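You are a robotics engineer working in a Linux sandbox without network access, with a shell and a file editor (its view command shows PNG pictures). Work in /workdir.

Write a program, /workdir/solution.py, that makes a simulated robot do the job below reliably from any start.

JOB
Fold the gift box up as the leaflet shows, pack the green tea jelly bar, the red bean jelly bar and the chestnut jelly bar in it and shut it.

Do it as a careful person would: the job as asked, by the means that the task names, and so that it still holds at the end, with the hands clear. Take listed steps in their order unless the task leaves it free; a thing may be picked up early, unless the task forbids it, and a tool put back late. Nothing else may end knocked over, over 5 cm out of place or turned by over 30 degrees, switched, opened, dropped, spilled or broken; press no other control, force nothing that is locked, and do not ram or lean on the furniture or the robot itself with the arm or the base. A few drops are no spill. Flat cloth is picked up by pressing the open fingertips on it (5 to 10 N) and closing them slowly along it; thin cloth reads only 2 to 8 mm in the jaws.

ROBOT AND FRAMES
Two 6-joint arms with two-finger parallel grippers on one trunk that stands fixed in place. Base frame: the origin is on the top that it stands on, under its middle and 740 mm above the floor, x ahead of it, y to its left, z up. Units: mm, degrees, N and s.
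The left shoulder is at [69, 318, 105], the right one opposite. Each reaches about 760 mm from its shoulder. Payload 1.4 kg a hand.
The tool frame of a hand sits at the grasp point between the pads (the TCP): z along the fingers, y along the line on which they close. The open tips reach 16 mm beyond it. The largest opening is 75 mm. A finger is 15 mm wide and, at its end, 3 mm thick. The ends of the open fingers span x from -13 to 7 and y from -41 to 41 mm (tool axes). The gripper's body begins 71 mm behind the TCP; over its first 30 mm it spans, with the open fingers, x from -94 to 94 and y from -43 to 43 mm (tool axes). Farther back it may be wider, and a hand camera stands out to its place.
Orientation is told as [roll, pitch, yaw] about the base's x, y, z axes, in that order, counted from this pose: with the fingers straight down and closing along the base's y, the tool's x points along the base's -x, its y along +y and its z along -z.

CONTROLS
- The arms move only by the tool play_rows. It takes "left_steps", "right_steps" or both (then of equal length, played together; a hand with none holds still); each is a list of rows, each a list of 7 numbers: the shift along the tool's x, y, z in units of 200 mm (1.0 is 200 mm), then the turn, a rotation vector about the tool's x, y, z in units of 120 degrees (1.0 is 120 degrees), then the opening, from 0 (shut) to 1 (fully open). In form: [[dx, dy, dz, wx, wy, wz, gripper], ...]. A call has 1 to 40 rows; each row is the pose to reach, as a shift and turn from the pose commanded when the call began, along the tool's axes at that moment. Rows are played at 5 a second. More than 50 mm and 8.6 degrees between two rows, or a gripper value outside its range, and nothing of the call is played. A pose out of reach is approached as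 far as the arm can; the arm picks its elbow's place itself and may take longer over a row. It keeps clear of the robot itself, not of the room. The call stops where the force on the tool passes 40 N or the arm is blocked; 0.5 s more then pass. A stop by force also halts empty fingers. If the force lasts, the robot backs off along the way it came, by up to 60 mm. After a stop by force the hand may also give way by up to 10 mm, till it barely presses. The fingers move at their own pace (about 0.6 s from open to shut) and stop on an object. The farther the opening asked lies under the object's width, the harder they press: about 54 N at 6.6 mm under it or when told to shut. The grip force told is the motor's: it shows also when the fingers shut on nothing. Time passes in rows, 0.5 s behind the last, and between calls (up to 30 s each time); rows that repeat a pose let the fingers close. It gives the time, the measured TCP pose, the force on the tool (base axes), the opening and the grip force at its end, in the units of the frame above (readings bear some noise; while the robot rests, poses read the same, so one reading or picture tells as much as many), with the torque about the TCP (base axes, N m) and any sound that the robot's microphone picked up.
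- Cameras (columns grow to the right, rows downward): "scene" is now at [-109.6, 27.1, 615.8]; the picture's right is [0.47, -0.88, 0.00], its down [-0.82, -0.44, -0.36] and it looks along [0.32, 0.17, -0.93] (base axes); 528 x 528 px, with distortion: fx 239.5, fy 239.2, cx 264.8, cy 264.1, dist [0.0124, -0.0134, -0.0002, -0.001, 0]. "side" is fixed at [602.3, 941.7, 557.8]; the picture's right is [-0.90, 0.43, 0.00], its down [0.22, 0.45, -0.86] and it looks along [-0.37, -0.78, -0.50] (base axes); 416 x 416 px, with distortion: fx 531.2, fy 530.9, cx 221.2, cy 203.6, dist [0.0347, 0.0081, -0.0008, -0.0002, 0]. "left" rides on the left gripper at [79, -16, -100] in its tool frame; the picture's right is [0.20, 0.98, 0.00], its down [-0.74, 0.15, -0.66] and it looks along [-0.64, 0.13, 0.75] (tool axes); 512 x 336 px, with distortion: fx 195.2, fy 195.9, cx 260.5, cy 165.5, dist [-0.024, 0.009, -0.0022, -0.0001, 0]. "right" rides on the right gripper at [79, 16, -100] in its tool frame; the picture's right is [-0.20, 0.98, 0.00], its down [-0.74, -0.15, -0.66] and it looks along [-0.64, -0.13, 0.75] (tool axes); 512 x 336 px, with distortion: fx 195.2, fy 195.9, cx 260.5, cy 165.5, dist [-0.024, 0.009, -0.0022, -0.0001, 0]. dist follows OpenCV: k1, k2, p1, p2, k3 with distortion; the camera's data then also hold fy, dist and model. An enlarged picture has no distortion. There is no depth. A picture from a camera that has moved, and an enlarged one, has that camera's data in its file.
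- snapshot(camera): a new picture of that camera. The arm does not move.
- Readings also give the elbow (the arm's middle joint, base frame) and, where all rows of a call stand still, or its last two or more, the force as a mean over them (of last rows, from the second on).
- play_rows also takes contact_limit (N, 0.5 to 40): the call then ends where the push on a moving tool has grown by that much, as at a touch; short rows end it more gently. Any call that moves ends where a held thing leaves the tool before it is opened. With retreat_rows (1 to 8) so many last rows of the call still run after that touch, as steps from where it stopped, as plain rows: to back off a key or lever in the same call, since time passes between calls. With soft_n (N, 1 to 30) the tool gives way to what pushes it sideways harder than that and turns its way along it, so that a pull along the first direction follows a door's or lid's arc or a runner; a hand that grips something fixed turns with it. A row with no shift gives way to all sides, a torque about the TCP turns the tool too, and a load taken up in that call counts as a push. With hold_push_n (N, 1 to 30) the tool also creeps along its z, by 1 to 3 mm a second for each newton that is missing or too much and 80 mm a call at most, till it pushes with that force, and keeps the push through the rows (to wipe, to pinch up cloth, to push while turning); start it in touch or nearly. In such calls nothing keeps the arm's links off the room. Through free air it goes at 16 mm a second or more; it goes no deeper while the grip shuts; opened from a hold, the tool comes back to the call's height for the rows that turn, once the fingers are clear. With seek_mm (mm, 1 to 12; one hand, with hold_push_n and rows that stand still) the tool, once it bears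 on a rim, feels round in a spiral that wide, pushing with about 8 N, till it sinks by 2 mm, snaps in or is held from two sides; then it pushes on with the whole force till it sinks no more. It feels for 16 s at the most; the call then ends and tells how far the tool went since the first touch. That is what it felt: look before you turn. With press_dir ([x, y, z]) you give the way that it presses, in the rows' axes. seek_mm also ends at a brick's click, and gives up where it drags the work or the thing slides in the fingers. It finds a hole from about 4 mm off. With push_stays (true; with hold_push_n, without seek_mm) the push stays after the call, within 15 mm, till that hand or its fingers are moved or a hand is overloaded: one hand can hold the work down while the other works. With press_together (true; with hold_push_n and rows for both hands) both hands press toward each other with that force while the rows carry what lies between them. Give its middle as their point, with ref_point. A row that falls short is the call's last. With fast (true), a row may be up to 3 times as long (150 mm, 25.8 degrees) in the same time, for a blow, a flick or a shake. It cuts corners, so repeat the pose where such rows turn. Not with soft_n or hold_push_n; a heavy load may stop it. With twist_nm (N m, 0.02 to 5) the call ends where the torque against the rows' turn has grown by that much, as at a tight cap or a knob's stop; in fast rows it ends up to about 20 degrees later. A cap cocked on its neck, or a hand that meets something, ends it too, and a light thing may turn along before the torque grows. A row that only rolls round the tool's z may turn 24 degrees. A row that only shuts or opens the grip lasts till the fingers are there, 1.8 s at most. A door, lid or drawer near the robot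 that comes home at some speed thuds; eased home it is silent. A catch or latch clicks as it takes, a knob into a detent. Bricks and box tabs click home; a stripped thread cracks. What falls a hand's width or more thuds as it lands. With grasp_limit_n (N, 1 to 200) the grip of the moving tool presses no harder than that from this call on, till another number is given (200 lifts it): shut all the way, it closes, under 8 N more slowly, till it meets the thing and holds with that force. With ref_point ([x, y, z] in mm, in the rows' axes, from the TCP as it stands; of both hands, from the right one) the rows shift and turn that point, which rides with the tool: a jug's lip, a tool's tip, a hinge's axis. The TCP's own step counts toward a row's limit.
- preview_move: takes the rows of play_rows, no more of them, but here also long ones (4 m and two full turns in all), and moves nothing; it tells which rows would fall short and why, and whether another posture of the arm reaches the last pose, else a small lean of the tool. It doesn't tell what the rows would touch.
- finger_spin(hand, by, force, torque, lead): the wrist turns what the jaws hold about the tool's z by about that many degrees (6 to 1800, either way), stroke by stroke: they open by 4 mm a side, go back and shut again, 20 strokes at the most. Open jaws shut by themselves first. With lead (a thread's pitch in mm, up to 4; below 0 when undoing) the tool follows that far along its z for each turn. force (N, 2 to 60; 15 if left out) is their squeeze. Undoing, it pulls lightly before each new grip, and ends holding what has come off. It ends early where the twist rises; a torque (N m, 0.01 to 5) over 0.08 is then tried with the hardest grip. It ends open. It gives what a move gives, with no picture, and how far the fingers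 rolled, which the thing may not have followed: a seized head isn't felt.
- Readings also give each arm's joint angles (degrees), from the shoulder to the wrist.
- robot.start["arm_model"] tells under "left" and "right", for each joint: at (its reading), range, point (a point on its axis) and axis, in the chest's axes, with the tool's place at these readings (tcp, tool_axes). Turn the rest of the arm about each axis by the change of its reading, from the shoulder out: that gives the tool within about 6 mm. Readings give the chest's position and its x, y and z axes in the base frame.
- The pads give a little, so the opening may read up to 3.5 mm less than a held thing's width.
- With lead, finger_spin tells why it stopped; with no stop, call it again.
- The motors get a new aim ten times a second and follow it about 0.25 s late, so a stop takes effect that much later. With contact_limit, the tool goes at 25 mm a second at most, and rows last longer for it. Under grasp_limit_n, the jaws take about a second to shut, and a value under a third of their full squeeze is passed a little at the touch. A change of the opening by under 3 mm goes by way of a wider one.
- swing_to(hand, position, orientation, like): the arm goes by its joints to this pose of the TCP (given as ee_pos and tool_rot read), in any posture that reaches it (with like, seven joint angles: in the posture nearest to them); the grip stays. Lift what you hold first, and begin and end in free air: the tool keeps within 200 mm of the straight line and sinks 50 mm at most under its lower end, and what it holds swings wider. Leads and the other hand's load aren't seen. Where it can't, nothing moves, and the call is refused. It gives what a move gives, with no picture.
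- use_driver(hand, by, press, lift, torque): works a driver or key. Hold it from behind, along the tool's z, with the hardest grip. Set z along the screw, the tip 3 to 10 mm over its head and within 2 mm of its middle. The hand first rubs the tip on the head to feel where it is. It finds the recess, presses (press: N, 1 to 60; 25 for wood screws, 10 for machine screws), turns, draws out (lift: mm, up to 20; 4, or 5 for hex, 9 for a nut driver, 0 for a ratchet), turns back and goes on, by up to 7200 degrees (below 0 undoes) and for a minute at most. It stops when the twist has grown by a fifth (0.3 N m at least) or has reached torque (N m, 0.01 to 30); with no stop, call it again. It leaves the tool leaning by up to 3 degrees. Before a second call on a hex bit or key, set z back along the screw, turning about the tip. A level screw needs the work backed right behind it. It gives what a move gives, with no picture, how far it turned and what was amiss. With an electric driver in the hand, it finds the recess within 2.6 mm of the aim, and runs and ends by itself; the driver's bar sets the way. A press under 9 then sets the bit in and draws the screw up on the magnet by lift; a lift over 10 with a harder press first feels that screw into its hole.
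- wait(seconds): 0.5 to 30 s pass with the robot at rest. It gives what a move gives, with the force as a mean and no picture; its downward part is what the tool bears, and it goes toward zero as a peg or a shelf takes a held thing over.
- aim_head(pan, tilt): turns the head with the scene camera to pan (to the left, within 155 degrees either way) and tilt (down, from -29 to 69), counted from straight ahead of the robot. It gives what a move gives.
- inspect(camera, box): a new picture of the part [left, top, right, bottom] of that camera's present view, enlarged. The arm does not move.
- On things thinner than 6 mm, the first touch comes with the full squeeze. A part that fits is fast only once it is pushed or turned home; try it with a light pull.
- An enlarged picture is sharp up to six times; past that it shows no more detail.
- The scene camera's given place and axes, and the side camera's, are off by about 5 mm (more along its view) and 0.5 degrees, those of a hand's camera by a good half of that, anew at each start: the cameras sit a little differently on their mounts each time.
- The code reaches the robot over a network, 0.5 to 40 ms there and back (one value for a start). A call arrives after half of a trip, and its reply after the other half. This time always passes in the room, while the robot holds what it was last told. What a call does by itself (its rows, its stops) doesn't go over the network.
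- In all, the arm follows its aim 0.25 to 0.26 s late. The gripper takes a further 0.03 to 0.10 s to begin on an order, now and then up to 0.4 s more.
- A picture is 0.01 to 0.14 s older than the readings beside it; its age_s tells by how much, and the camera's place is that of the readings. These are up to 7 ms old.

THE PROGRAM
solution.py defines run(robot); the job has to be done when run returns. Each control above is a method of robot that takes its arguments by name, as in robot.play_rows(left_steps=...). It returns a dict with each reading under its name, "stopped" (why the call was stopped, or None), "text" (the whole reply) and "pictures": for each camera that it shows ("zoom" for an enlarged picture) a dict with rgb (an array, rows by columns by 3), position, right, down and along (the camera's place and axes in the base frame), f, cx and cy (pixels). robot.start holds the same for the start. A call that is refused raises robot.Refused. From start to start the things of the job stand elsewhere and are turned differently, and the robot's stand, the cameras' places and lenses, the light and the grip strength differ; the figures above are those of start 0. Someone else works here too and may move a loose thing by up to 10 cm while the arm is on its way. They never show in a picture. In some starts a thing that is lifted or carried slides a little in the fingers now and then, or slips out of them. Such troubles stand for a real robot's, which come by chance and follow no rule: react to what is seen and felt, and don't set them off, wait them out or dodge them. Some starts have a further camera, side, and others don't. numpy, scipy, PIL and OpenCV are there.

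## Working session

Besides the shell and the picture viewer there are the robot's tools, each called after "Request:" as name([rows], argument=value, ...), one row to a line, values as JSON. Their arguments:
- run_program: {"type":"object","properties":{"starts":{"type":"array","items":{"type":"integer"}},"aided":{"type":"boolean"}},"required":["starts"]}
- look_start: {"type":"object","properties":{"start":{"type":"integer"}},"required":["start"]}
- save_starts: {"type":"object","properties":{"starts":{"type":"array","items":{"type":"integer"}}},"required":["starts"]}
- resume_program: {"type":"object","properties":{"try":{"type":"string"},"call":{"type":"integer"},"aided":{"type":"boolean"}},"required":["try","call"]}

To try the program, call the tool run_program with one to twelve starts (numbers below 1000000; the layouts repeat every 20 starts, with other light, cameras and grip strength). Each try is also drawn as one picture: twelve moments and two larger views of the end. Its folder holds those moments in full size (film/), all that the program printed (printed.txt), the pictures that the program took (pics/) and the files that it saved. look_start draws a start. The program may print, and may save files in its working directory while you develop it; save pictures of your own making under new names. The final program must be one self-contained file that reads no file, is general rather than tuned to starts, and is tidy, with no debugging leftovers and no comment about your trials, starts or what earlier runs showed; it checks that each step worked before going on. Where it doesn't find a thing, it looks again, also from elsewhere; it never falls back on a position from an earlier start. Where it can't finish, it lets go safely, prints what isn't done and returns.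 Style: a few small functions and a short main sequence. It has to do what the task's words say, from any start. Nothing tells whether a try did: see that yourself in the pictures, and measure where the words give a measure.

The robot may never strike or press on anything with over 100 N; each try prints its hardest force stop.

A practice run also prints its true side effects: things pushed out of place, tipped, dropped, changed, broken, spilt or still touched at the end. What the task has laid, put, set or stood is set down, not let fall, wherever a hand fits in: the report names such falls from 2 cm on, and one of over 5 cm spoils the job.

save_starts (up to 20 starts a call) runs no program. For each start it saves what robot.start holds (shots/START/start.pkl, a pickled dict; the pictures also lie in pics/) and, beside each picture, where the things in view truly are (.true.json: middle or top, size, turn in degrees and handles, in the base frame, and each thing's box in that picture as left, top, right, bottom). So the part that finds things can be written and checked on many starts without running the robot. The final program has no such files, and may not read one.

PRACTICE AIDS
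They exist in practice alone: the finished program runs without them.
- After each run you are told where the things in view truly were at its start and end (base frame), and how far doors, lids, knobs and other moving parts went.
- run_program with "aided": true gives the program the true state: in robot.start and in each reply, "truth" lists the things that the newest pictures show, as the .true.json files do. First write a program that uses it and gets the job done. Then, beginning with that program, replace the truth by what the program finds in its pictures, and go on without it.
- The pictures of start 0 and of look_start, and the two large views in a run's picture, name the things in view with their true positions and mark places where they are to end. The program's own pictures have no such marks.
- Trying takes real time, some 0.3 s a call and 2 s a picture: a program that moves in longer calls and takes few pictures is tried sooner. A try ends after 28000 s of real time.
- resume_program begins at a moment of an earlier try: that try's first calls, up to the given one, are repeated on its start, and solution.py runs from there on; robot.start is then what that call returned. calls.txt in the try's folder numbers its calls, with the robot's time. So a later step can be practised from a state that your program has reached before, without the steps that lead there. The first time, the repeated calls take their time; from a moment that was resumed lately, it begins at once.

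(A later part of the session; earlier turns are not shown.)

```bash
cd /workdir; sed -n 520,900p solution.py
```

```text
                                 for part in np.array_split(poses, len(poses) // 2000 + 1)])
        best = poses[np.argsort(-scores)[:20]]
        scatter = np.minimum(spread, vec(8, 8, 8, 25, 25, 25)) * shrink
        poses = np.vstack([best, best[random.integers(20, size=300)] + random.normal(size=(300, 6)) * scatter])
    for fit in fits:
        fit.state[:6] = best[0]
    return fits[0]


def scan(fits, index, values, score):
    """Give one number of the state the value that scores best in all views together."""
    def worth(value):
        for fit in fits:
            fit.state[index] = value
        return sum(map(score, fits)) - (value / fits[0].spread[index]) ** 2 / 2

    worth(max(values, key=worth))


def possible_changes(fit, name):
    low, high = -50 if name == 'lid' else -20, 94 if name.endswith(('front', 'back', 'side')) else 112
    return [0, *(change for change in np.arange(low, high, 3) - fit.given[name] if abs(change) < 2.5 * fit.loose[name])]


def refine(fits):
    """Pull the model's edges onto the strongest edges near them. The fits share the angles, but not the pose."""
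    size = len(fits[0].state) + 6 * len(fits) - 6
    places = [np.r_[6 * k:6 * k + 6, 6 * len(fits):size] for k in range(len(fits))]
    for reach in (6, 5, 4, 3, 3, 2.5, 2.5):
        matches, step = [fit.match_edges(reach) for fit in fits], np.zeros(size)
        for _ in range(3):
            information, pull = np.zeros((size, size)), np.zeros(size)
            for fit, place, (gaps, found, slopes) in zip(fits, places, matches):
                weighted = slopes.T * found / (1 + (5 * (gaps - slopes @ step[place]) / reach) ** 2)
                fit.information = weighted @ slopes + np.diag(fit.spread ** -2)
                information[np.ix_(place, place)] += fit.information
                pull[place] += weighted @ gaps - fit.state / fit.spread ** 2
            step = np.linalg.solve(information, pull)
        for fit, place in zip(fits, places):
            fit.state += step[place]
    return fits[0]


def fit_card(views, box, angles, worked, doubt, count):
    """Lay the card on the head's view and on any from the hands: as one at first, then each may be a little off."""
    loose = {'front': 3, 'back': 8, 'lid': 8, **dict.fromkeys(worked, 45)}
    fits = [CardFit(view, box, angles, box.origin, (0.01, 0.01, *doubt, 0.01), loose) for view in views]
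    head = search_pose(fits, count)
    for _ in range(3 if len(views) > 1 else 0):
        for fit in fits:
            fit.learn_colours()
        for index, reach in enumerate((3, 14, 14), 2):
            scan(fits, index, head.state[index] + np.linspace(-reach, reach, 15), CardFit.cover_score)
        for index, name in enumerate(loose, 6):
            scan(fits, index, possible_changes(head, name), CardFit.cover_score)
    box, angles = head.found_frame(), head.angles(head.state)
    fits = [search_pose([CardFit(view, box, angles, box.origin, (lean, lean, 1, 3, 3, 4 * lean), loose)], 300)
            for view, lean in zip(views, (0.01, 0.6, 0.6))]
    refine(fits)
    for fit in fits:
        fit.learn_colours()
    for name in worked:
        scan(fits, 6 + list(loose).index(name), possible_changes(fits[0], name), CardFit.full_score)
    refine(fits)
    return fits


# ---------------------------------------------------------------- the work place

TABLE = Frame(0, 0, 0)
LEVEL = np.eye(3), np.zeros(3), np.zeros(3)
FAR_OUT = 350, 330, 105


class Bench(Rig):
    """The robot with what it knows about the box and the table."""

    def __init__(self, robot):
        super().__init__(robot)
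        self.box, self.angles, self.levelling = Frame(190, 0, 180), dict.fromkeys(PANELS, 0), LEVEL
        self.clicks_before, self.packed = {}, {}
        self.edge = self.tray = self.tray_home = None
        self.call('aim_head', pan=0, tilt=69)
        self.overview = self.call('snapshot', camera='scene')['pictures']['scene']

    def way(self, hand, *place, **pose):
        return self.box.way(hand, place, **pose)

    def zoom(self, middle, half):
        """An enlarged picture from the head of the square of that half width around a point."""
        whole = View(self.overview)
        size = half * self.overview['f'] / ((middle - whole.eye) @ whole.axes[:, 2])
        spot = np.clip(whole.pixels(middle), size, vec(*whole.rgb.shape[1::-1]) - size)
        reply = self.call('inspect', camera='scene', box=[int(v) for v in (*spot - size, *spot + size)])
        return View(reply['pictures']['zoom']).correct(*self.levelling)

    def hand_picture(self, hand):
        return self.call('snapshot', camera=hand)['pictures'][hand], self.read_pose(hand)

    def look(self, expected=(), hands=()):
        """Measure the box's place and its creases with the head and these hands, searching wider if need be.

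        Creases that were worked on may have come to the expected angles, have sprung back or have stayed.
        """
        worked = [name for name in expected if not name.endswith(('rim', 'lining'))]
        guesses = [{name: angle + share * (expected[name] - angle) if name in expected else angle
                    for name, angle in self.angles.items()} for share in (1, 0.58, 0)[:3 if expected else 1]]
        sides = [hand_view(self.arms[hand], *self.hand_picture(hand), shading=1, grain=0.7) for hand in hands]
        for half, doubt, count in ((270, (5, 10, 10), 2000), (400, (18, 65, 65), 30000)):
            views = self.zoom(self.box.origin + vec(0, 0, 30), half), *sides
            fits = max((fit_card(views, self.box, angles, worked, doubt, count) for angles in guesses),
                       key=lambda fits: sum(fit.full_score() for fit in fits))
            if np.mean([fit.quality for fit in fits]) > 0.6:
                self.box, self.angles = fits[0].found_frame(), fits[0].angles(fits[0].state)
                return
        raise Trouble('the box is not to be seen')

    def aside(self, *hands):
        """Take free hands up and out to their own sides: straight, or else by turning the joints."""
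        goals, paths = {}, {}
        for hand in hands:
            way = self.ways[hand]
            goals[hand] = TABLE.way(hand, (295, max(245, 200 + SIDE[hand] * self.box.y), 98), (0, 24), 160)
            paths[hand] = way.moved((0, 0, max(0, 85 - way.point[2]))), goals[hand].opened(way.width), goals[hand]
        try:
            self.move(paths, rest=1)
        except Trouble:
            self.move({hand: self.swing(hand, goal) for hand, goal in goals.items()}, rest=1)


def clear_view(bench):
    with suppress(Trouble):
        bench.move({hand: [TABLE.way(hand, FAR_OUT, camera=180)] for hand in HANDS})


def find_card(bench):
    """Find the flat card and the table's front edge, and level the head camera's view on the card."""
    clear_view(bench)
    bench.levelling = LEVEL
    for half in (430, 520):
        view = bench.zoom(bench.box.origin, half)
        fit = CardFit(view, bench.box, {}, bench.box.origin, (0.01, 0.01, 24, 60, 150, 0.01))
        rough = search_pose([fit], 60000).found_frame()
        fit = CardFit(bench.zoom(rough.at(LEFT, 50, 0, 0), 270), rough, {}, rough.origin, (0.7, 0.7, 3, 8, 8, 7))
        if refine([search_pose([fit], 2000)]).quality > 0.6:
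            break
    else:
        raise Trouble('the flat card is not to be seen')
    bench.box = fit.found_frame()
    middle = rough.origin + fit.state[3:6]
    bench.levelling = bench.box.axes @ (turn(fit.state[:3]) @ rough.axes).T, middle, bench.box.origin - middle
    xs, ys = np.meshgrid(np.arange(200.0, 480), np.arange(-200.0, 200, 5))
    bright = sample(view.tone, view.correct(*bench.levelling).pixels(np.dstack([xs, ys, 0 * xs])))[..., 1]
    bench.edge = np.median(xs[0, gaussian_filter1d(bright, 2, axis=1, order=1).argmin(axis=1)])


def find_tray(bench, *places):
    """Find the tray by its red rim, in a picture for each place of the left hand, whose arm may hide a part of it."""
    xs, ys = np.meshgrid(np.arange(-260, bench.edge, 2), np.arange(-400.0, 680, 2))
    redness, matches = np.zeros(xs.shape), []
    for place in places:
        bench.go(LEFT, *bench.swing(LEFT, TABLE.way(LEFT, place, camera=180)))
        view = bench.zoom(vec(130, 250, 0), 520)
        pixels = view.pixels(np.dstack([xs, ys, 0 * xs + 8]))
        red, green, blue = cv2.split(np.log(sample(view.rgb, pixels).astype(np.float32) + 8))
        redness = np.maximum(redness, np.minimum(red - 2 * green + blue, 1) * view.inside(pixels))
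    for yaw in np.arange(-90, 90, 1.5):
        local = np.dstack(np.meshgrid(*[np.arange(-154, 155, 2)] * 2)) @ turn([0, 0, yaw])[:2, :2]
        out = (np.abs(local) - (114, 65)).max(axis=-1)
        rim = np.exp(-(out / 3) ** 2) - np.exp(-((out - 8) / 3) ** 2)
        _, score, _, (column, row) = cv2.minMaxLoc(cv2.filter2D(redness, -1, rim, borderType=cv2.BORDER_CONSTANT))
        matches.append((score, xs[row, column], ys[row, column], yaw))
    score, *place = max(matches)
    if score < 150:
        raise Trouble('the tray is not to be seen')
    bench.tray = Frame(*place)


def hand_view(arm, picture, pose, shading=0, grain=1):
    """A picture from a hand's camera, with the camera put where it truly is."""
    (tcp, axes, _), (true_tcp, true_axes, _) = pose, arm.forward(arm.true_joints(*pose))
    view = View(picture, shading, grain)
    view.correct(turn(axes @ arm.mount[:3]), view.eye, axes @ arm.mount[3:])
    return view.correct(true_axes @ axes.T, tcp, true_tcp - tcp)


def error_effect(arm, pose, eye):
    """The true TCP, and how the arm's 15 errors turn and shift its camera about it."""
    tcp, axes, jacobian = arm.forward(arm.true_joints(*pose))
    effect = np.zeros((6, 15))
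    effect[:3, :6], effect[3:, :6], effect[3:, 6:9] = jacobian[3:], np.radians(jacobian[:3]), np.eye(3)
    effect[:3, 9:12], effect[3:, 9:12], effect[3:, 12:] = axes, np.radians(np.cross(axes.T, tcp - eye)).T, axes
    return tcp, effect


def fit_errors(arm, card, sights):
    """Give the arm the errors that best explain where the card shows; returns how many pictures agree."""
    errors, prior = np.zeros(15), np.diag(vec(*[0.8] * 3, *[4] * 3, *[18] * 3, *[0.4] * 3, *[3.5] * 3) ** -2)
    arm.offsets, arm.shift, arm.mount = np.split(errors, [6, 9])
    for turn_doubt, shift_doubt, count in ((5, 14, 5000), (2.5, 7, 1500), (1, 3, 500)):
        terms, doubt = [], np.repeat([turn_doubt, shift_doubt], 3)
        for picture, pose in sights:
            view = hand_view(arm, picture, pose)
            tcp, effect = error_effect(arm, pose, view.eye)
            fit = refine([search_pose([CardFit(view, card, {}, tcp, doubt)], count)])
            seen = np.linalg.inv(fit.information - np.diag(0.99 / doubt ** 2))
            weight = np.linalg.inv(seen + np.diag(vec(0.2, 0.2, 0.2, 0.7, 0.7, 0.7) ** 2))
            if fit.quality > 0.55:
                terms.append((effect, effect @ errors - seen @ fit.information @ fit.state, weight))
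        trust = np.ones(len(terms))
        for _ in range(8 if terms else 0):
            errors = np.linalg.solve(prior + sum(t * e.T @ w @ e for t, (e, _, w) in zip(trust, terms)),
                                     sum(t * e.T @ w @ x for t, (e, x, w) in zip(trust, terms)))
            trust = 1 / (1 + vec(*[(x - e @ errors) @ w @ (x - e @ errors) for e, x, w in terms]) / 15)
        arm.offsets, arm.shift, arm.mount = np.split(errors, [6, 9])
    return (trust > 0.35).sum()


def calibrate(bench, hand):
    """Look at the flat card from several poses and work out the arm's errors."""
    over, sights = Frame(230, np.clip(0.6 * bench.box.y, -55, 55), 0), []
    for *place, lean, camera in ((10, 100, 80, (10, 45), 180), (-20, 40, 80, (10, 25), 180),
                                 (0, 70, 120, (-30, 45), 180), (10, -20, 80, (-35, 0), 140),
                                 (60, -20, 120, (-35, 45), 35), (10, 80, 85, (-30, 25), 35),
                                 (10, 40, 80, (10, 0), 35), (10, 80, 90, (0, 20), 100)):
        bench.go(hand, over.way(hand, place, lean, camera), rest=2)
        sights.append(bench.hand_picture(hand))
    bench.aside(hand)
    agreeing = fit_errors(bench.arms[hand], bench.box, sights)
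    bench.ways[hand] = bench.where(hand)
    if agreeing < 4:
        raise Trouble(f'the {hand} camera does not see the card where the head does')


# ---------------------------------------------------------------- holding and moving the box

def press_on(bench, hand, way, push):
    """Set the closed fingers down at a waypoint on the card and press."""
    bench.go(hand, way.drawn(85), way.drawn(10))
    bench.go(hand, way, replace(way, force=vec(0, 0, -push)), step=8, rest=1)


def lift_off(bench, hand):
    way = bench.ways[hand]
    bench.go(hand, way.moved(), way.moved((0, 0, 8)), step=8)
    bench.go(hand, way.drawn(85))


def let_go(bench, hand, width=30):
    way = bench.ways[hand]
    bench.go(hand, way.opened(way.width), way.opened(width), step=15, rest=1, grasp_limit_n=200)
    bench.go(hand, way.opened(width).drawn(75))


def open_hand(bench, hand):
    """After a mishap: let go, and come up from the work as far as that goes."""
    bench.carrying = False
    with suppress(Trouble):
        way = bench.where(hand).opened(max(40, bench.width(hand)))
        bench.go(hand, way, step=15, rest=1, grasp_limit_n=200)
        bench.go(hand, way.drawn(np.clip(130 - way.point[2], 20, 85)))


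def pinch_front(bench, hand, place, **pose):
    """Take the front wall between the fingers, from above."""
    way = bench.way(hand, -57, *place, width=40, **pose)
    bench.go(hand, way.drawn(70), rest=1)
    bench.go(hand, way, step=25)
    bench.go(hand, way.opened(0), rest=2)


def slide(bench, hand, start, goal):
    """Take what the hand has hold of along the table, from one place toward the other; returns where it has got to."""
    way = bench.ways[hand].moved()
    angle, ways, lag = wrap(goal.yaw - start.yaw), [way], bench.where(hand).point - way.point
    for share in np.linspace(0, 1, int(abs(angle) / 7) + 2)[1:]:
        change, middle = turn([0, 0, angle * share]), start.origin + (goal.origin - start.origin) * share
        ways.append(Way(middle + change @ (way.point - start.origin), change @ way.axes))
    bench.go(hand, *ways, step=25, rest=1)
    return Frame(goal.x, goal.y + (bench.where(hand).point - ways[-1].point - change @ lag)[1], goal.yaw)


def hold(bench, hand, goal):
    """Pinch the front wall, bring the box to the goal, and keep it pressed on the table."""
    pinch_front(bench, hand, (60, 22), lean=(0, 27))
    if np.linalg.norm(goal.origin - bench.box.origin) + abs(wrap(goal.yaw - bench.box.yaw)) > 8:
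        bench.box = slide(bench, hand, bench.box, goal)
    bench.go(hand, replace(bench.ways[hand], force=vec(0, 0, -14)), step=10, rest=1)


def set_box(bench, goal):
    bench.aside(LEFT)
    hold(bench, LEFT, goal)
    let_go(bench, LEFT)
    bench.aside(*HANDS)


def work_place(bench, work, hand=LEFT):
    """Where the box stands for a kind of work by that hand: its lid toward the table's edge, its middle a gap from it.

    On a narrow table it stands farther out, or turned, to keep the hands off the arms' feet.
    """
    wide, narrow = {'back': ((100, 0, 0), (100, 0, 0)),
                    'sides': ((70, 0, 0), (48, 0, -9)),
                    'bars': ((70, 0, 0), (48, -86, 0)),
                    'wings': ((76, 0, 0), (48, -25, 8)),
                    'lid': ((82, -40, 0), (83, -22, 13))}[work]
    gap, y, yaw = wide if bench.edge > 315 else narrow
    return Frame(bench.edge - gap, y, SIDE[hand] * yaw)


def tray_in_the_way(bench):
    return abs(bench.tray.y) < 300


def move_tray(bench, x=None):
    """If the tray stands between the arms, pinch its rim and slide it to that x, or else back to its own place."""
    if not tray_in_the_way(bench):
        return
    goal = Frame(x or bench.tray_home.x, bench.tray_home.y, bench.tray_home.yaw)
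    find_tray(bench, FAR_OUT)
    way = bench.tray.way(LEFT, (98, -68, 4), lean=(0, 5), camera=180, width=28)
    ahead = way.moved((230 - way.point[0], 0, 75))
    bench.go(LEFT, *bench.swing(LEFT, ahead), way.drawn(75))
    bench.go(LEFT, way, replace(way, force=vec(0, 0, -3)), step=15, rest=1)
    bench.go(LEFT, replace(bench.ways[LEFT], width=0), rest=2)
    slide(bench, LEFT, bench.tray, goal)
    let_go(bench, LEFT, 28)
    bench.go(LEFT, ahead)
    find_tray(bench, FAR_OUT)
    if np.linalg.norm(goal.origin - bench.tray.origin) > 18:
        raise Trouble('the tray does not follow the hand')


def fetch_tray(bench):
    """Set the box to one side, and bring a tray that was pushed back within the hand's reach."""
    if tray_in_the_way(bench):
        set_box(bench, work_place(bench, 'bars'))
        move_tray(bench, bench.edge - 90)


# ---------------------------------------------------------------- front wall and back wall

def front_way(bench, hand, angle, push=1):
    """The finger's straight side bears on the front wall's edge, later its tip on the wall's face."""
    (c, s), at = cos_sin(angle), ramp(angle, (0, 20, 45, 72, 110, 150))
    lean = at(18, 18, 18, 18, 16, 12)
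    lean_c, lean_s = cos_sin(lean)
    reach, beyond = (51.5, 14) if angle < 72 else (at(0, 0, 0, 38, 41, 43), 0)
    x, z = reach * c - beyond * lean_s, reach * s - beyond * lean_c
    along, across = push * at(7, 5, 1, 0, 0, 0), push * at(3.5, 4, 4, 4, 4, 4.5)
    ahead = Frame(bench.box.x, bench.box.y, bench.box.yaw + 180)
    return ahead.way(hand, (56 + x + s + 7 * lean_c, 30, 1 + z - c - 7 * lean_s), (lean, 25), 180,
                     force=(-along * c - across * s, 0, across * c - along * s))


def floor_way(bench, hand):
    return Frame(bench.box.x, bench.box.y, bench.box.yaw + 180).way(hand, (-8, 42, 2), lean=(-12, 25), camera=70)


def drag_to_edge(bench, lifter):
    """With a finger on the box's floor, drag the card till its front wall hangs over the table's edge."""
    for _ in range(5):
        pull = vec(bench.edge + 30 - front_way(bench, lifter, 0).point[0],
                   np.clip(bench.box.y, -50, 50) - bench.box.y, 0)
        if abs(pull[0]) < 7 and abs(pull[1]) < 30:
            return
        hand = max(OTHER[lifter], lifter, key=lambda hand: min(bench.arms[hand].room(floor_way(bench, hand)), 8))
        way = floor_way(bench, hand)
        press_on(bench, hand, way, 8)
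        pulling = replace(way, force=vec(0, 0, -8) + 3.5 * unit(pull))
        bench.go(hand, pulling, replace(pulling, point=way.point + 1.12 * pull), step=12)
        bench.go(hand, replace(bench.ways[hand], force=vec(0, 0, -6)))
        lift_off(bench, hand)
        bench.aside(hand)
        bench.box = Frame(bench.box.x + pull[0], bench.box.y + pull[1], bench.box.yaw)
        bench.look()
    raise Trouble('the card does not follow the finger')


def fold_front_wall(bench):
```

```bash
cd /workdir; sed -n 900,1200p solution.py
```

```text
def fold_front_wall(bench):
    holder = LEFT if wrap(bench.box.yaw - 180) < 0 else RIGHT
    hand = OTHER[holder]
    drag_to_edge(bench, hand)
    press_on(bench, holder, floor_way(bench, holder), 24)
    angles = [a for a in (0, 8, 16, 25, 35, 45, 58, 72) if a > bench.angles['front'] - 18]
    near = front_way(bench, hand, angles[0], push=0)
    out = near.moved(bench.box.along(hand, -14, 0, 0))
    bench.go(hand, replace(out.moved((0, 0, 45)), axes=front_way(bench, hand, 150).axes), out)
    bench.go(hand, near, *[front_way(bench, hand, a) for a in angles], step=8)
    bench.go(hand, *[front_way(bench, hand, a) for a in (85, 100, 115, 130, 140, 149)], step=10, rest=1)
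    bench.call('wait', seconds=14)
    bench.go(hand, *[front_way(bench, hand, a, push=0) for a in (140, 120, 100, 80)],
             front_way(bench, hand, 80, push=0).moved(bench.box.along(hand, -12, 0, 10)), step=15)
    lift_off(bench, holder)


def turn_round(bench):
    """Turn the card by its front wall, in two grips, till the lid hangs over the table's edge."""
    goal = work_place(bench, 'back')
    for _ in range(5):
        yaw = wrap(bench.box.yaw)
        if abs(yaw) < 8 and np.linalg.norm(goal.origin - bench.box.origin) < 15:
            return
        camera, yaw = (90, 0) if -95 < yaw < 45 else (-90, -68)
        pinch_front(bench, LEFT, (-35, 22), camera=camera)
        bench.box = slide(bench, LEFT, bench.box, Frame(max(goal.x, 230), 0, yaw) if yaw else goal)
        let_go(bench, LEFT)
        if yaw:
            bench.go(LEFT, *[bench.way(LEFT, -57, -35, 92, camera=c, width=30) for c in (-150, -210)])
        bench.aside(LEFT)
        bench.look()
    raise Trouble('the card does not turn')


def lid_way(bench, hand, angle, push):
    """The finger lies behind the lid, and comes down onto the back wall as the fold deepens."""
    (c, s), at = cos_sin(angle), ramp(angle, (-9, 0, 30, 60, 90, 115, 135, 150))
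    reach = at(168, 168, 168, 150, 105, 65, 43, 43)
    return bench.way(hand, 56 + reach * c + 2 * s, at(68, 68, 66, 62, 58, 50, 40, 40), reach * s - 2 * c,
                     lean=(at(0, 0, 5, 15, 28, 24, 15, 10), at(60, 60, 62, 60, 45, 30, 22, 20)), camera=180,
                     force=(-push * s, 0, push * c))


def fold_back_wall(bench, hand=RIGHT):
    holder = OTHER[hand]
    press_on(bench, holder, bench.way(holder, 0, 170, 1, lean=(-3, 27), camera=197), 24)
    under = lid_way(bench, hand, -9, 0)
    bench.go(hand, under.moved(bench.box.along(hand, 0, 110, 110)), under.moved(bench.box.along(hand, 0, 60, 0)))
    angles = 0, 15, 30, 45, 60, 75, 90, 103, 115, 125, 135
    pushes = 1, 1.2, 1.2, 1.2, 1.2, 1.4, 1.6, 2, 2.6, 3.2, 4
    bench.go(hand, under, *[lid_way(bench, hand, *stage) for stage in zip(angles, pushes)], step=22)
    bench.go(hand, lid_way(bench, hand, 143, 5), lid_way(bench, hand, 149, 6), step=8, rest=1)
    bench.call('wait', seconds=14)
    bench.go(hand, *[lid_way(bench, hand, a, 0) for a in (135, 115, 100, 90)],
             lid_way(bench, hand, 75, 0).moved(bench.box.along(hand, 15, 0, 0)),
             bench.way(hand, 50, 185, 90, lean=(15, 40), camera=180), step=30)
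    lift_off(bench, holder)


# ---------------------------------------------------------------- ears and side walls

def square(hand, *names):
    return {f'{hand} {name}': 90 for name in names}


def ear_way(bench, hand, end, angle, push=1.3):
    """The fingertip low on the far end of an ear; end is 1 for the back ear and -1 for the front one."""
    (c, s), at = cos_sin(angle), ramp(angle, (-25, 40, 95))
    lean, camera = ((-6, at(48, 52, 57)), 182) if end > 0 else ((at(-11, -11, -13), at(35, 45, 54)), at(200, 185, 180))
    return bench.way(hand, end * (58 - 42 * s + 5 * c), 93 + 42 * c + 5 * s, 14, lean=lean, camera=camera,
                     force=(-end * push * c, -push * s, 0))


def fold_ears(bench, hand):
    """Sweep each ear of this side round, then push both on into the box with the open fingers."""
    def both(y, width, z=16, push=0):
        at = ramp(y, (60, 130))
        return bench.way(hand, 0, y, z, lean=(at(-2, -10), at(22, 35)), width=width, force=(0, -push, 0))

    def off(way, *shift):
        return way.moved(bench.box.along(hand, *shift))

    hold(bench, OTHER[hand], work_place(bench, 'sides', hand))
    front, back = ear_way(bench, hand, -1, -28, 0), ear_way(bench, hand, 1, -28, 0)
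    bench.go(hand, off(front, -32, 0, 80), off(front, -32, 0, 0), front)
    bench.go(hand, *[ear_way(bench, hand, -1, a) for a in (-10, 10, 30, 50, 70, 85, 95)], step=20)
    bench.go(hand, off(bench.ways[hand], 8, 65, 15), off(back, 20, 45, 10), off(back, 16, 3, 0), back)
    bench.go(hand, *[ear_way(bench, hand, 1, a) for a in (-10, 10, 30, 50, 70, 85, 98)], step=20)
    bench.go(hand, off(bench.ways[hand], 0, 70, 25), both(150, 72, z=70))
    bench.go(hand, both(142, 72), both(120, 70), both(108, 48, push=1.5), both(90, 42, push=2), step=15)
    bench.go(hand, both(74, 48, push=1.5), both(64, 60, push=1), step=10, rest=1)
    bench.call('wait', seconds=10)
    bench.go(hand, both(64, 44), both(70, 30, z=68), step=25)
    let_go(bench, OTHER[hand])


def right_back_wall(bench, hand):
    """Push the back wall upright again by its lid."""
    bench.go(hand, bench.way(hand, 110, 175, 110, lean=(4, 58), camera=180), lid_way(bench, hand, 55, 0))
    bench.go(hand, *[lid_way(bench, hand, a, 1.2) for a in (65, 80, 90, 98)], step=20, rest=2)
    bench.go(hand, lid_way(bench, hand, 75, 0), bench.way(hand, 80, 180, 100, lean=(5, 52), camera=180))
    bench.angles['back'] = 88


def raise_way(bench, hand, angle):
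    """The inner finger under the side flap."""
    (c, s), at = cos_sin(angle), ramp(angle, (1, 15, 30, 50, 75, 100))
    reach = at(96, 92, 89, 88, 88, 88)
    return bench.way(hand, at(0, 0, 0, 0, -5, -10), 96 + reach * c, 1 + reach * s,
                     lean=(at(0, 0, 0, -5, -20, -24), at(54, 54, 50, 42, 36, 34)), camera=180,
                     force=(0, -1.3 * max(s, 0.4), 1.3 * c), pad=-1)


def roll_way(bench, hand, angle):
    """The inner finger rolls the lining over the rim while the outer one backs the side wall."""
    (c, s), at = cos_sin(angle), ramp(angle, (20, 45, 90, 120, 150, 180))
    reach = at(35, 36, 38, 40, 41, 41)
    return bench.way(hand, -10, 93 - reach * s + at(5, 4, 1, -1, -2, -3), 52 + reach * c + at(1, 2, 3, 1, 0, 0),
                     lean=(-24, at(35, 32, 22, 12, 5, 2)), camera=180, width=at(30, 52, 54, 44, 28, 7),
                     force=(0, at(-2.8, -2.2, 0, 0, 0, 0), at(-1, -2.2, -3, -1.5, 0, 0)), pad=-1)


def raise_side_flap(bench, hand):
    """The holding hand tips the box so that a finger gets under the flap and can raise it."""
    holder = OTHER[hand]
    held, pivot = bench.ways[holder], bench.box.at(holder, 0, 95.5, 0)
    tip = turn(bench.box.axes[:, 0] * -SIDE[holder] * 9)

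    def under(y, z):
        return bench.way(hand, 0, y, z, lean=(0, 54), camera=180, pad=-1)

    bench.move({hand: [under(235, 60), under(228, 7)],
                holder: [held.moved(), Way(pivot + tip @ (held.point - pivot), tip @ held.axes)]}, rest=1)
    bench.go(hand, under(188, 7), step=20)
    bench.move({hand: [under(186, 12), raise_way(bench, hand, 15)], holder: [held.moved(), held]}, step=10, rest=1)
    bench.go(hand, *[raise_way(bench, hand, a) for a in (30, 45, 60, 75, 88, 100)], step=15, rest=1)
    bench.go(hand, *[roll_way(bench, hand, a) for a in (35, 50, 70, 90)], step=12)


def raise_rolled_flap(bench, hand):
    """Bring the open fingers over a flap that has sprung back, and push it upright with the outer one."""
    way = roll_way(bench, hand, 90)
    bench.go(hand, *[way.moved(bench.box.along(hand, 0, 42, z)) for z in (50, 20)])
    bench.go(hand, way.moved(bench.box.along(hand, 0, 38, 6)), way.moved(bench.box.along(hand, 0, 15, 8)), way, step=12)


def lock_lining(bench, hand):
    """Pinch the lining to the wall, then let the eased fingers slide down on it till its tabs click into the floor."""
    def grip(z, width=0, push=0):
        return bench.way(hand, -10, 93, z, lean=(-24, 1), camera=180, width=width, force=(0, 0, -push))

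    clicks = bench.clicks_before.setdefault(hand, bench.clicks)
    for squeeze in (4, 6, 9):
        bench.go(hand, grip(17), step=8, rest=3, grasp_limit_n=200)
        bench.go(hand, grip(17), rest=3, grasp_limit_n=squeeze)
        bench.go(hand, grip(14, push=6 + squeeze), grip(10, push=10 + squeeze), step=8, rest=2)
        bench.go(hand, grip(12, 9), grip(17, 9), step=8, rest=1, grasp_limit_n=200)
        if bench.clicks >= clicks + 2:
            bench.angles.update(square(hand, 'side', 'rim', 'lining'))
            return
    raise Trouble('the tabs do not click')


def fold_side_wall(bench, hand):
    hold(bench, OTHER[hand], work_place(bench, 'sides', hand))
    if bench.angles['back'] < 84:
        right_back_wall(bench, hand)
    (raise_side_flap if bench.angles[f'{hand} side'] < 25 else raise_rolled_flap)(bench, hand)
    bench.go(hand, *[roll_way(bench, hand, a) for a in (105, 120, 135, 150, 165)], step=12, rest=1)
    bench.go(hand, roll_way(bench, hand, 180), step=8)
    lock_lining(bench, hand)
    let_go(bench, hand)
    let_go(bench, OTHER[hand])


# ---------------------------------------------------------------- the jelly bars

BARS = 'green tea', 'red bean', 'chestnut'


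def wrapper_tones(view, name):
    """For each pixel of a hand's picture: how much it has that bar's colour, any bar's (0 to 1), and how white it is.

    The grey gripper at the picture's foot gives the white balance.
    """
    rgb = cv2.GaussianBlur(view.rgb.astype(np.float32), (0, 0), 0.6)
    height, width, _ = rgb.shape
    grey = rgb[-height // 8:-height // 30, width // 3:-width // 3].mean(axis=(0, 1))
    red, green, blue = cv2.split(np.log(rgb * (grey.mean() / grey) + 10))
    colours = np.array([np.minimum(green - red, green - blue) - (rgb[..., 0] > 230),
                        np.minimum(red - 2 * green + blue - 0.08, red - green - 0.05),
                        np.minimum(green - blue - np.abs(red - green) - 0.16, red - green + 0.08)])
    colours = np.clip(colours / 0.12, 0, 1)
    return cv2.merge([colours[BARS.index(name)], colours.max(axis=0), np.minimum(green, blue)])


def bar_scores(colour, any_colour, white):
    """For each point of a view from above, how well a bar along the rows fits there.

    A bar is a white label between two coloured ends or, if it has tumbled, a plain block of the colour.
    """
    def mean(image, x, y, *size):
        return np.roll(cv2.blur(image, size), (-y, -x), (0, 1))

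    edges = [mean(white, 24 * x, 9 * y, *size) - mean(white, 28 * x, 13 * y, *size)
             for x, y, size in ((1, 0, (3, 17)), (-1, 0, (3, 17)), (0, 1, (43, 3)), (0, -1, (43, 3)))]
    label = (sum(edges) - np.max(edges, axis=0)) / 3 * np.maximum(1 - 2 * mean(any_colour, 0, 0, 49, 17), 0)
    ends = np.minimum(mean(colour, 33, 0, 9, 25), mean(colour, -33, 0, 9, 25))
    ground = np.max([mean(colour, side * x, side * y, *size) for side in (1, -1)
                     for x, y, size in ((60, 0, (9, 61)), (0, 38, (121, 9)))], axis=0)
    return np.maximum(label * np.minimum(2 * ends, 1), mean(colour, 0, 0, 79, 21) - 2 * ground - 0.45)


def find_bar(view, name, near, reach):
    """The bar's place within reach of a point, or None."""
    half = reach + 65
    xs, ys = np.meshgrid(*[np.arange(-half, half + 1.0)] * 2)
    pixels = view.pixels(np.dstack([near[0] + xs, near[1] + ys, 0 * xs + 21]))
    tones = sample(wrapper_tones(view, name), pixels)
    tones[~view.inside(pixels), 0] = 0.3
    matches = []
    for yaw in range(0, 180, 3):
        turned = cv2.warpAffine(tones, cv2.getRotationMatrix2D((half, half), yaw, 1), xs.shape,
                                borderMode=cv2.BORDER_REPLICATE)
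        _, score, _, spot = cv2.minMaxLoc(bar_scores(*cv2.split(turned))[65:-65, 65:-65])
        matches.append((score, *Frame(*near[:2], yaw).at(LEFT, *np.subtract(spot, reach), 0)[:2], yaw))
    score, *place = max(matches)
    return Frame(*place) if score > 0.42 else None


def clear_of_lid(bench, ways):
    corners = vec((0, 0, 0), (-94, 43, -90), (-94, -43, -90), (104, 35, -116), (104, -35, -116))
    x, y, _ = ((np.vstack([way.point + corners @ way.axes.T for way in ways]) - bench.box.origin) @ bench.box.axes).T
    return ((x < 45) | (np.abs(y) > 145)).all()


def sight_bar(bench, name, near, reach):
    return find_bar(hand_view(bench.arms[LEFT], *bench.hand_picture(LEFT)), name, near, reach)


def viewpoint(bench, near, camera, ahead):
    """A waypoint for looking down about a point. Far from the arm's foot, the wrist leans toward it."""
    way = Frame(*near[:2], camera).way(LEFT, (-ahead, 0, 115), camera=0, width=70)
    inward = (bench.arms[LEFT].joint_points[0] - way.point) * (1, 1, 0)
    lean = np.interp(np.linalg.norm(inward), (380, 470), (0, 15))
    return replace(way, axes=turn(lean * unit(np.cross((0, 0, 1), inward))) @ way.axes)


def search_bar(bench, name, places):
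    """Look for the bar about each of the places, from one side after another."""
    for near in places:
        for camera, ahead in product((180, 90, -90, -20), (0, 65, -65)):
            way = viewpoint(bench, near, camera, ahead)
            if bench.arms[LEFT].room(way) > 4 and clear_of_lid(bench, ways := bench.swing(LEFT, way)):
                with suppress(Trouble):
                    bench.go(LEFT, *ways, rest=2)
                    if bar := sight_bar(bench, name, near, 200):
                        return bar
        bench.aside(LEFT)
    raise Trouble('the bar is not to be seen')


def bar_grip(bench, bar):
    """The waypoint, lean and shift along the bar that leave the arm room, its wrist leaning to the camera's side."""
    def worth(choice):
        way, lean, shift = choice
        ways = way, way.moved((0, 0, 70))
        return min(*map(bench.arms[LEFT].room, ways), 12) + lean / 6 - shift / 3 + 50 * clear_of_lid(bench, ways)

    return max(((Frame(bar.x, bar.y, bar.yaw + flip).way(LEFT, (shift, 0, 9), (-lean, 0), 180, 56), lean, shift)
                for flip in (0, 180) for lean in (27, 18, 9, 0, -9) for shift in (0, 12)), key=worth)


def check_grip(bench):
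    if not 13 < bench.width(LEFT) < 35:
        raise Trouble('the bar is not in the fingers')


def pick_bar(bench, name, bar):
    """Look at the bar once more from just above it and take it gently; returns the grip's lean and shift."""
    for _ in range(3):
        bench.go(LEFT, *bench.swing(LEFT, bar_grip(bench, bar)[0].moved((0, 0, 70))), rest=2)
        former, bar = bar, sight_bar(bench, name, bar.origin, 130) or bar
        if np.linalg.norm(bar.origin - former.origin) < 15:
            break
    way, lean, shift = bar_grip(bench, bar)
    if abs(bar.y - bench.box.y) < 95:
        way = way.opened(43)
    bench.go(LEFT, way.moved((0, 0, 50)), way, step=15, rest=1)
    bench.go(LEFT, way.opened(0), step=75, rest=7, grasp_limit_n=5)
    check_grip(bench)
    bench.carrying = True
    bench.go(LEFT, way.opened(0).moved((0, 0, 42)), step=20)
    return lean, shift


def set_down(bench, way, height):
    """Lower the bar straight from that height to a waypoint and let it go."""
    bench.go(LEFT, way.moved((0, 0, height)), step=25, rest=1)
    bench.go(LEFT, way, step=10, rest=1)
```

```bash
cd /workdir; sed -n 1200,1489p solution.py
```

```text
    bench.go(LEFT, way, step=10, rest=1)
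    check_grip(bench)
    bench.carrying = False
    bench.go(LEFT, way.opened(38), step=75, rest=3, grasp_limit_n=200)
    bench.go(LEFT, way.opened(38).moved((0, 0, 25)), way.opened(38).drawn(85))


def lay_bar(bench, name, bar):
    """Carry the bar round the lid and lay it in the box, clear of the tuck's place at the front wall.

    The wrist has to lean away from the lid, so a bar that was gripped otherwise is taken anew beside the box.
    """
    lean, shift = pick_bar(bench, name, bar)
    if bar.y > 270:
        bench.go(LEFT, *bench.swing(LEFT, Frame(bench.box.x, 0, 0).way(LEFT, (5, 270, 50), (-5, 0), 180)), step=30)
    if bar.y > bench.box.y + 130:
        if lean < 18 or shift:
            y, z = (bench.tray.y, 10) if tray_in_the_way(bench) else (bench.box.y + 200, 6)
            beside = Frame(bench.box.x, y, 0)
            set_down(bench, beside.way(LEFT, (shift, 0, z), (-lean, 0), 180), 44)
            pick_bar(bench, name, beside)
        bench.go(LEFT, *bench.swing(LEFT, bench.way(LEFT, -10, 170, 50, lean=(-24, 0), camera=180)), step=30)
    way = bench.way(LEFT, 8, free_places(bench.packed.values())[0], 8, lean=(-31, 0), camera=180)
    bench.go(LEFT, bench.ways[LEFT].moved((0, 0, 30)), way.moved(bench.box.along(LEFT, -14, 0, 72)), step=30)
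    set_down(bench, way, 62)


def free_places(spans):
    """Places across the box for more bars, beside the spans that bars take up."""
    places, spans = [], list(spans)
    for y in (*range(-45, 61, 3), *range(-48, -61, -3)):
        if all(y < low - 26 or y > high + 26 for low, high in spans):
            places.append(y)
            spans.append((y - 14, y + 14))
    return places


def make_room(bench):
    """Slide the box away from a bar that lies against it."""
    set_box(bench, Frame(work_place(bench, 'wings').x, bench.box.y - 55, 0))
    bench.look()


def pack(bench, name):
    """Bring the bar into the box, and see that it lies clear of the tuck and the wings and leaves room for the rest."""
    places = [bench.tray.origin, bench.box.origin, bench.box.at(LEFT, 0, 200, 0)]
    for _ in range(6):
        bar = search_bar(bench, name, places)
        corners = vec(*[bar.at(LEFT, x, y, 0) for x in (-41, 41) for y in (-15, 15)])
        xs, ys, _ = ((corners - bench.box.origin) @ bench.box.axes).T
        packed = {**bench.packed, name: (ys.min(), ys.max())}
        inside = -47 < xs.min() and xs.max() < 63 and np.abs(ys).max() < 85
        if inside and len(free_places(packed.values())) + len(packed) >= len(BARS):
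            bench.packed = packed
            return
        try:
            if 95 < ys.mean() < 150:
                make_room(bench)
            lay_bar(bench, name, bar)
        except Trouble as trouble:
            print(f'The {name} bar is looked for again: {trouble}')
            open_hand(bench, LEFT)
        places = [bench.ways[LEFT].point, bar.origin, bench.box.origin, bench.tray.origin]
    raise Trouble('the bar is not in the box')


# ---------------------------------------------------------------- the lid

def on_lid(tilt, along, ahead):
    """X and z of a point so far along the lid and ahead of it, the lid tilted forward from upright."""
    c, s = cos_sin(tilt)
    return 57 - along * s - ahead * c, 52.5 + along * c - ahead * s


def lid_tilt(bench):
    return bench.angles['back'] + bench.angles['lid'] - 90


def lid_pose(bench, hand, tilt, along, ahead, y, pitch, lean, **more):
    x, z = on_lid(tilt, along, ahead)
    return bench.way(hand, x, y, z, lean=(0, lean), pitch=pitch, **more)


def wing_way(bench, hand, angle):
    """One finger sweeps the wing round; the jaws open so that the other gets behind the lid, then pinch."""
    (c, s), at = cos_sin(angle), ramp(angle, (-20, 20, 55, 85, 120, 150, 180))
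    gap, push, reach = at(8, 7, 6, 5, 3, 1, 1), at(0, 2.5, 3, 3.3, 3.3, 2, 0), at(28, 28, 26, 24, 25, 25, 23)
    x, z = on_lid(lid_tilt(bench) + at(0, 9, 6, 1, -4, -3, 0), at(41, 41, 46, 51, 51, 51, 51), reach * s - gap * c)
    return bench.way(hand, x, 88 + reach * c + gap * s, z,
                     lean=(at(8, 5, 0, -3, -3, -2, 0), at(55, 55, 62, 70, 70, 70, 70)),
                     camera=at(180, 170, 130, 92, 90, 90, 90), width=at(0, 0, 0, 44, 44, 28, 0),
                     force=(-push * c, -push * s, 0), pad=-1)


def right_lid(bench, hand):
    """Push a lid that leans forward so far back that it springs upright."""
    ways = [lid_pose(bench, hand, tilt, 85, 9, 55, 12, 55, camera=180) for tilt in (lid_tilt(bench) + 16, 0, -18)]
    bench.go(hand, ways[0].drawn(110))
    bench.go(hand, *ways, step=15, rest=3)
    bench.go(hand, ways[0], ways[0].drawn(110), step=25)
    bench.angles['lid'] = 90 - bench.angles['back']


def fold_wing(bench, hand):
    hold(bench, OTHER[hand], work_place(bench, 'wings', hand))
    if lid_tilt(bench) > 10:
        right_lid(bench, hand)
    behind = wing_way(bench, hand, -20)
    bench.go(hand, *[behind.moved(bench.box.along(hand, *shift)) for shift in ((25, 80, 20), (25, 40, 10), (20, 0, 0))])
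    bench.go(hand, *[wing_way(bench, hand, a) for a in (-20, 0, 20, 40, 55, 70, 85)], step=14)
    bench.go(hand, *[wing_way(bench, hand, a) for a in (100, 120, 135, 150)], step=14)
    bench.go(hand, wing_way(bench, hand, 165), wing_way(bench, hand, 180), step=10, rest=5)
    back = [wing_way(bench, hand, a).moved() for a in (150, 120, 85)]
    bench.go(hand, *back, back[-1].drawn(70), step=20)
    let_go(bench, OTHER[hand])


def fold_tuck(bench, hand):
    """Grip the tuck by its edge and bend it forward, leaning the lid back so that the wrist can follow."""
    def grip(tilt, angle, width=0):
        c, s = cos_sin(angle)
        return lid_pose(bench, hand, tilt, 109.5 + 28 * c, 28 * s, 15, tilt + angle, 38, width=width)

    hold(bench, OTHER[hand], work_place(bench, 'lid'))
    way = grip(lid_tilt(bench), 4, 56)
    bench.go(hand, way.drawn(70).moved(bench.box.along(hand, 0, 70, -25)), way.drawn(40), way)
    bench.go(hand, way.opened(0), rest=2)
    bench.go(hand, *[grip(*a) for a in ((-8, 30), (-18, 60), (-30, 90), (-42, 118), (-52, 137))], step=15, rest=10)
    bench.go(hand, *[grip(*a) for a in ((-40, 112), (-30, 90), (-21, 73))], step=20)
    bench.go(hand, grip(-21, 73, 34), rest=1)
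    bench.go(hand, grip(-21, 73, 34).drawn(50))
    let_go(bench, OTHER[hand])


def nest_way(bench, hand, tilt, angle, width=34, push=3.5, rise=5):
    """The near finger on the tuck, bent by the angle, and the far finger on the lid."""
    (c, s), at = cos_sin(angle), ramp(tilt, (-25, 5, 15, 75))
    pitch = at(-8, -9.5, -10, 36)
    along, ahead = vec(110.5 + 30 * c + 1.5 * s, 30 * s - 1.5 * c) + rise * vec(*cos_sin(pitch - tilt))
    x, z = -push * vec(*cos_sin(tilt + angle)) - push / 3.5 * at(0, 0, 1.3, 2.2) * vec(*cos_sin(tilt))
    return lid_pose(bench, hand, tilt, along, ahead, 5, pitch, 45, width=width, pad=-1, force=(x, 0, z))


def behind_way(bench, hand, x, y, z, force=(0, 0, 0)):
    return bench.way(hand, x, y, z, lean=(6, 56), camera=182, force=force)


def back_box(bench, hand):
    """Plant the fingers on the table behind the box, so that it cannot slide away."""
    bench.go(hand, *[behind_way(bench, hand, *place) for place in ((92, 155, 50), (88, 30, 18), (68, 25, 12))])
    bench.go(hand, behind_way(bench, hand, 67, 25, 4), behind_way(bench, hand, 67, 25, 2, (0, 0, -10)), step=10, rest=1)


def nest_upright_lid(bench, hand):
    """Come down astride the tuck's crease and close in on it; then the other hand goes behind the box."""
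    holder, tilts = OTHER[hand], np.linspace(lid_tilt(bench), 8, 4)
    hold(bench, holder, work_place(bench, 'lid'))
    above = nest_way(bench, hand, tilts[0], 73, 58, 0, 27)
    bench.go(hand, above.moved(bench.box.along(hand, -30, 30, 15)), above)
    stages = zip(tilts, (73, 84, 98, 110), (53, 48, 42, 34), (0.5, 2, 3.5, 3.5))
    bench.go(hand, *[nest_way(bench, hand, *stage) for stage in stages], step=12, rest=3)
    let_go(bench, holder)
    bench.go(holder, bench.way(holder, 10, 200, 90, lean=(0, 35), camera=150))
    bench.angles.update(lid=8, tuck=120)
    with suppress(Trouble):
        bench.look()
    back_box(bench, holder)


def nest_leaning_lid(bench, hand):
    """On a lid that is half down, push the tuck under toward the hinge, which does not lower the lid further."""
    tilt = lid_tilt(bench)
    ways = [lid_pose(bench, hand, tilt, along, ahead, 5, tilt / 2 - 8, 45, width=width, pad=-1)
            for along, ahead, width in ((138, 36, 70), (121, 33, 70), (103, 29, 54))]
    back_box(bench, OTHER[hand])
    bench.go(hand, ways[0].drawn(50))
    bench.go(hand, *ways, nest_way(bench, hand, tilt - 8, 114), step=10, rest=3)


def shut_lid(bench, hand):
    """Lower the lid with its tuck held bent, while the other hand backs the box, and press it home."""
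    def on_top(tilt, width, pitch, push):
        return lid_pose(bench, hand, tilt, 76, -5, 5, pitch, 40, width=width, pad=1, force=(0, 0, -push))

    holder, tilt = OTHER[hand], lid_tilt(bench)
    if tilt < 72:
        (nest_upright_lid if tilt < 10 else nest_leaning_lid)(bench, hand)
        tilts = [a for a in (15, 28, 40, 50, 58, 66, 75) if a > tilt]
        bench.go(hand, *[nest_way(bench, hand, a, 114) for a in tilts], step=12, rest=1)
        way = bench.ways[hand]
        bench.ways[hand] = replace(way, point=way.point + SIDE[hand] * way.width * way.axes[:, 1], pad=SIDE[hand])
        bench.go(hand, on_top(76, 42, 15, 2), on_top(79, 62, 6, 2), step=10)
    else:
        back_box(bench, holder)
        bench.go(hand, on_top(tilt, 70, 4, 0).drawn(60), on_top(tilt, 70, 4, 0).drawn(10))
    bench.go(hand, on_top(85, 70, 4, 2), on_top(91, 70, 4, 4), step=10, rest=2)
    bench.call('wait', seconds=6)
    bench.angles['tuck'] = 80
    away = [behind_way(bench, holder, *place) for place in ((68, 25, 6), (88, 30, 18), (92, 155, 50))]
    bench.move({hand: [bench.ways[hand].drawn(60)], holder: away}, step=20)


def square_up(bench):
    """Press the shut box between the hands till its back wall stands upright."""
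    def press(*stages, **options):
        front = [bench.way(LEFT, -59 - gap, 0, z, lean=(-18, 35), force=(push, 0, 0)) for gap, z, push in stages]
        back = [behind_way(bench, RIGHT, 65 + gap, 0, z + 4, (-push, 0, 0)) for gap, z, push in stages]
        bench.move({LEFT: front, RIGHT: back}, **options)

    press((22, 85, 0), rest=1)
    press((14, 36, 0), step=20)
    press((0, 36, 0), (0, 36, 4.5), step=6, rest=10)
    press((0, 36, 0), (14, 36, 0), (20, 85, 0), step=15)


# ---------------------------------------------------------------- the job

def prepare(bench):
    """Find the things and calibrate both arms on the card, which has to lie still meanwhile."""
    find_card(bench)
    find_tray(bench, FAR_OUT, (290, 20, 105))
    bench.tray_home = bench.tray
    for hand in HANDS:
        calibrate(bench, hand)
    before = bench.box
    bench.look()
    if np.linalg.norm(bench.box.origin - before.origin) + abs(wrap(bench.box.yaw - before.yaw)) > 4:
        raise Trouble('the card has been moved')


def survey(bench, expected):
    """Look at the box with all three cameras or, failing that, with the head alone and the hands far out."""
    try:
        bench.aside(*HANDS)
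        bench.look(expected, HANDS)
    except Trouble:
        clear_view(bench)
        bench.look(expected)


def see_to(bench, task, step, arguments, expected, slack=17):
    """Do a step, then look whether its creases have come to the expected angles; if not, do it again."""
    for _ in range(3):
        troubles = []
        try:
            step(bench, *arguments)
        except Trouble as trouble:
            troubles.append(str(trouble))
            for hand in HANDS:
                open_hand(bench, hand)
        survey(bench, expected)
        troubles += [f'the {name} stands at {bench.angles[name]:.0f} degrees'
                     for name, angle in expected.items() if abs(bench.angles[name] - angle) > slack]
        if not troubles:
            return
        print(f'Trying to {task}:', '; '.join(troubles))
    raise Trouble('it has failed three times')


# The task, the step with its arguments, the angles that creases must have afterwards and, if narrower, their slack.
STEPS = [
    ('find the card and the tray', prepare, (), {}),
    ('push the tray out of the way', move_tray, (-100,), {}),
    ('fold the front wall', fold_front_wall, (), {'front': 88}),
    ('turn the card round', turn_round, (), {}),
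    ('fold the back wall', fold_back_wall, (), {'back': 86}),
    *[(f'fold the {hand} ears', fold_ears, (hand,), square(hand, 'front ear', 'back ear')) for hand in (LEFT, RIGHT)],
    *[(f'lock the {hand} side', fold_side_wall, (hand,), square(hand, 'side', 'rim', 'lining'))
      for hand in (RIGHT, LEFT)],
    ('fetch the tray', fetch_tray, (), {}),
    *[(f'pack the {name} bar', pack, (name,), {}) for name in BARS],
    ('put the tray back', move_tray, (), {}),
    *[(f'fold the {hand} wing', fold_wing, (hand,), square(hand, 'wing')) for hand in (RIGHT, LEFT)],
    ('fold the tuck', fold_tuck, (LEFT,), {'tuck': 73, 'lid': -16}),
    ('shut the lid', shut_lid, (LEFT,), {'lid': 95}, 9),
    ('square the box up', square_up, (), {'lid': 91}, 7),
]


def run(robot):
    bench = Bench(robot)
    for index, step in enumerate(STEPS):
        try:
            see_to(bench, *step)
        except Trouble as trouble:
            for hand in HANDS:
                open_hand(bench, hand)
            print(f'Giving up ({trouble}). Not done:', ', '.join(task for task, *_ in STEPS[index:]))
            return
    print('The box is folded, packed and shut.')
```

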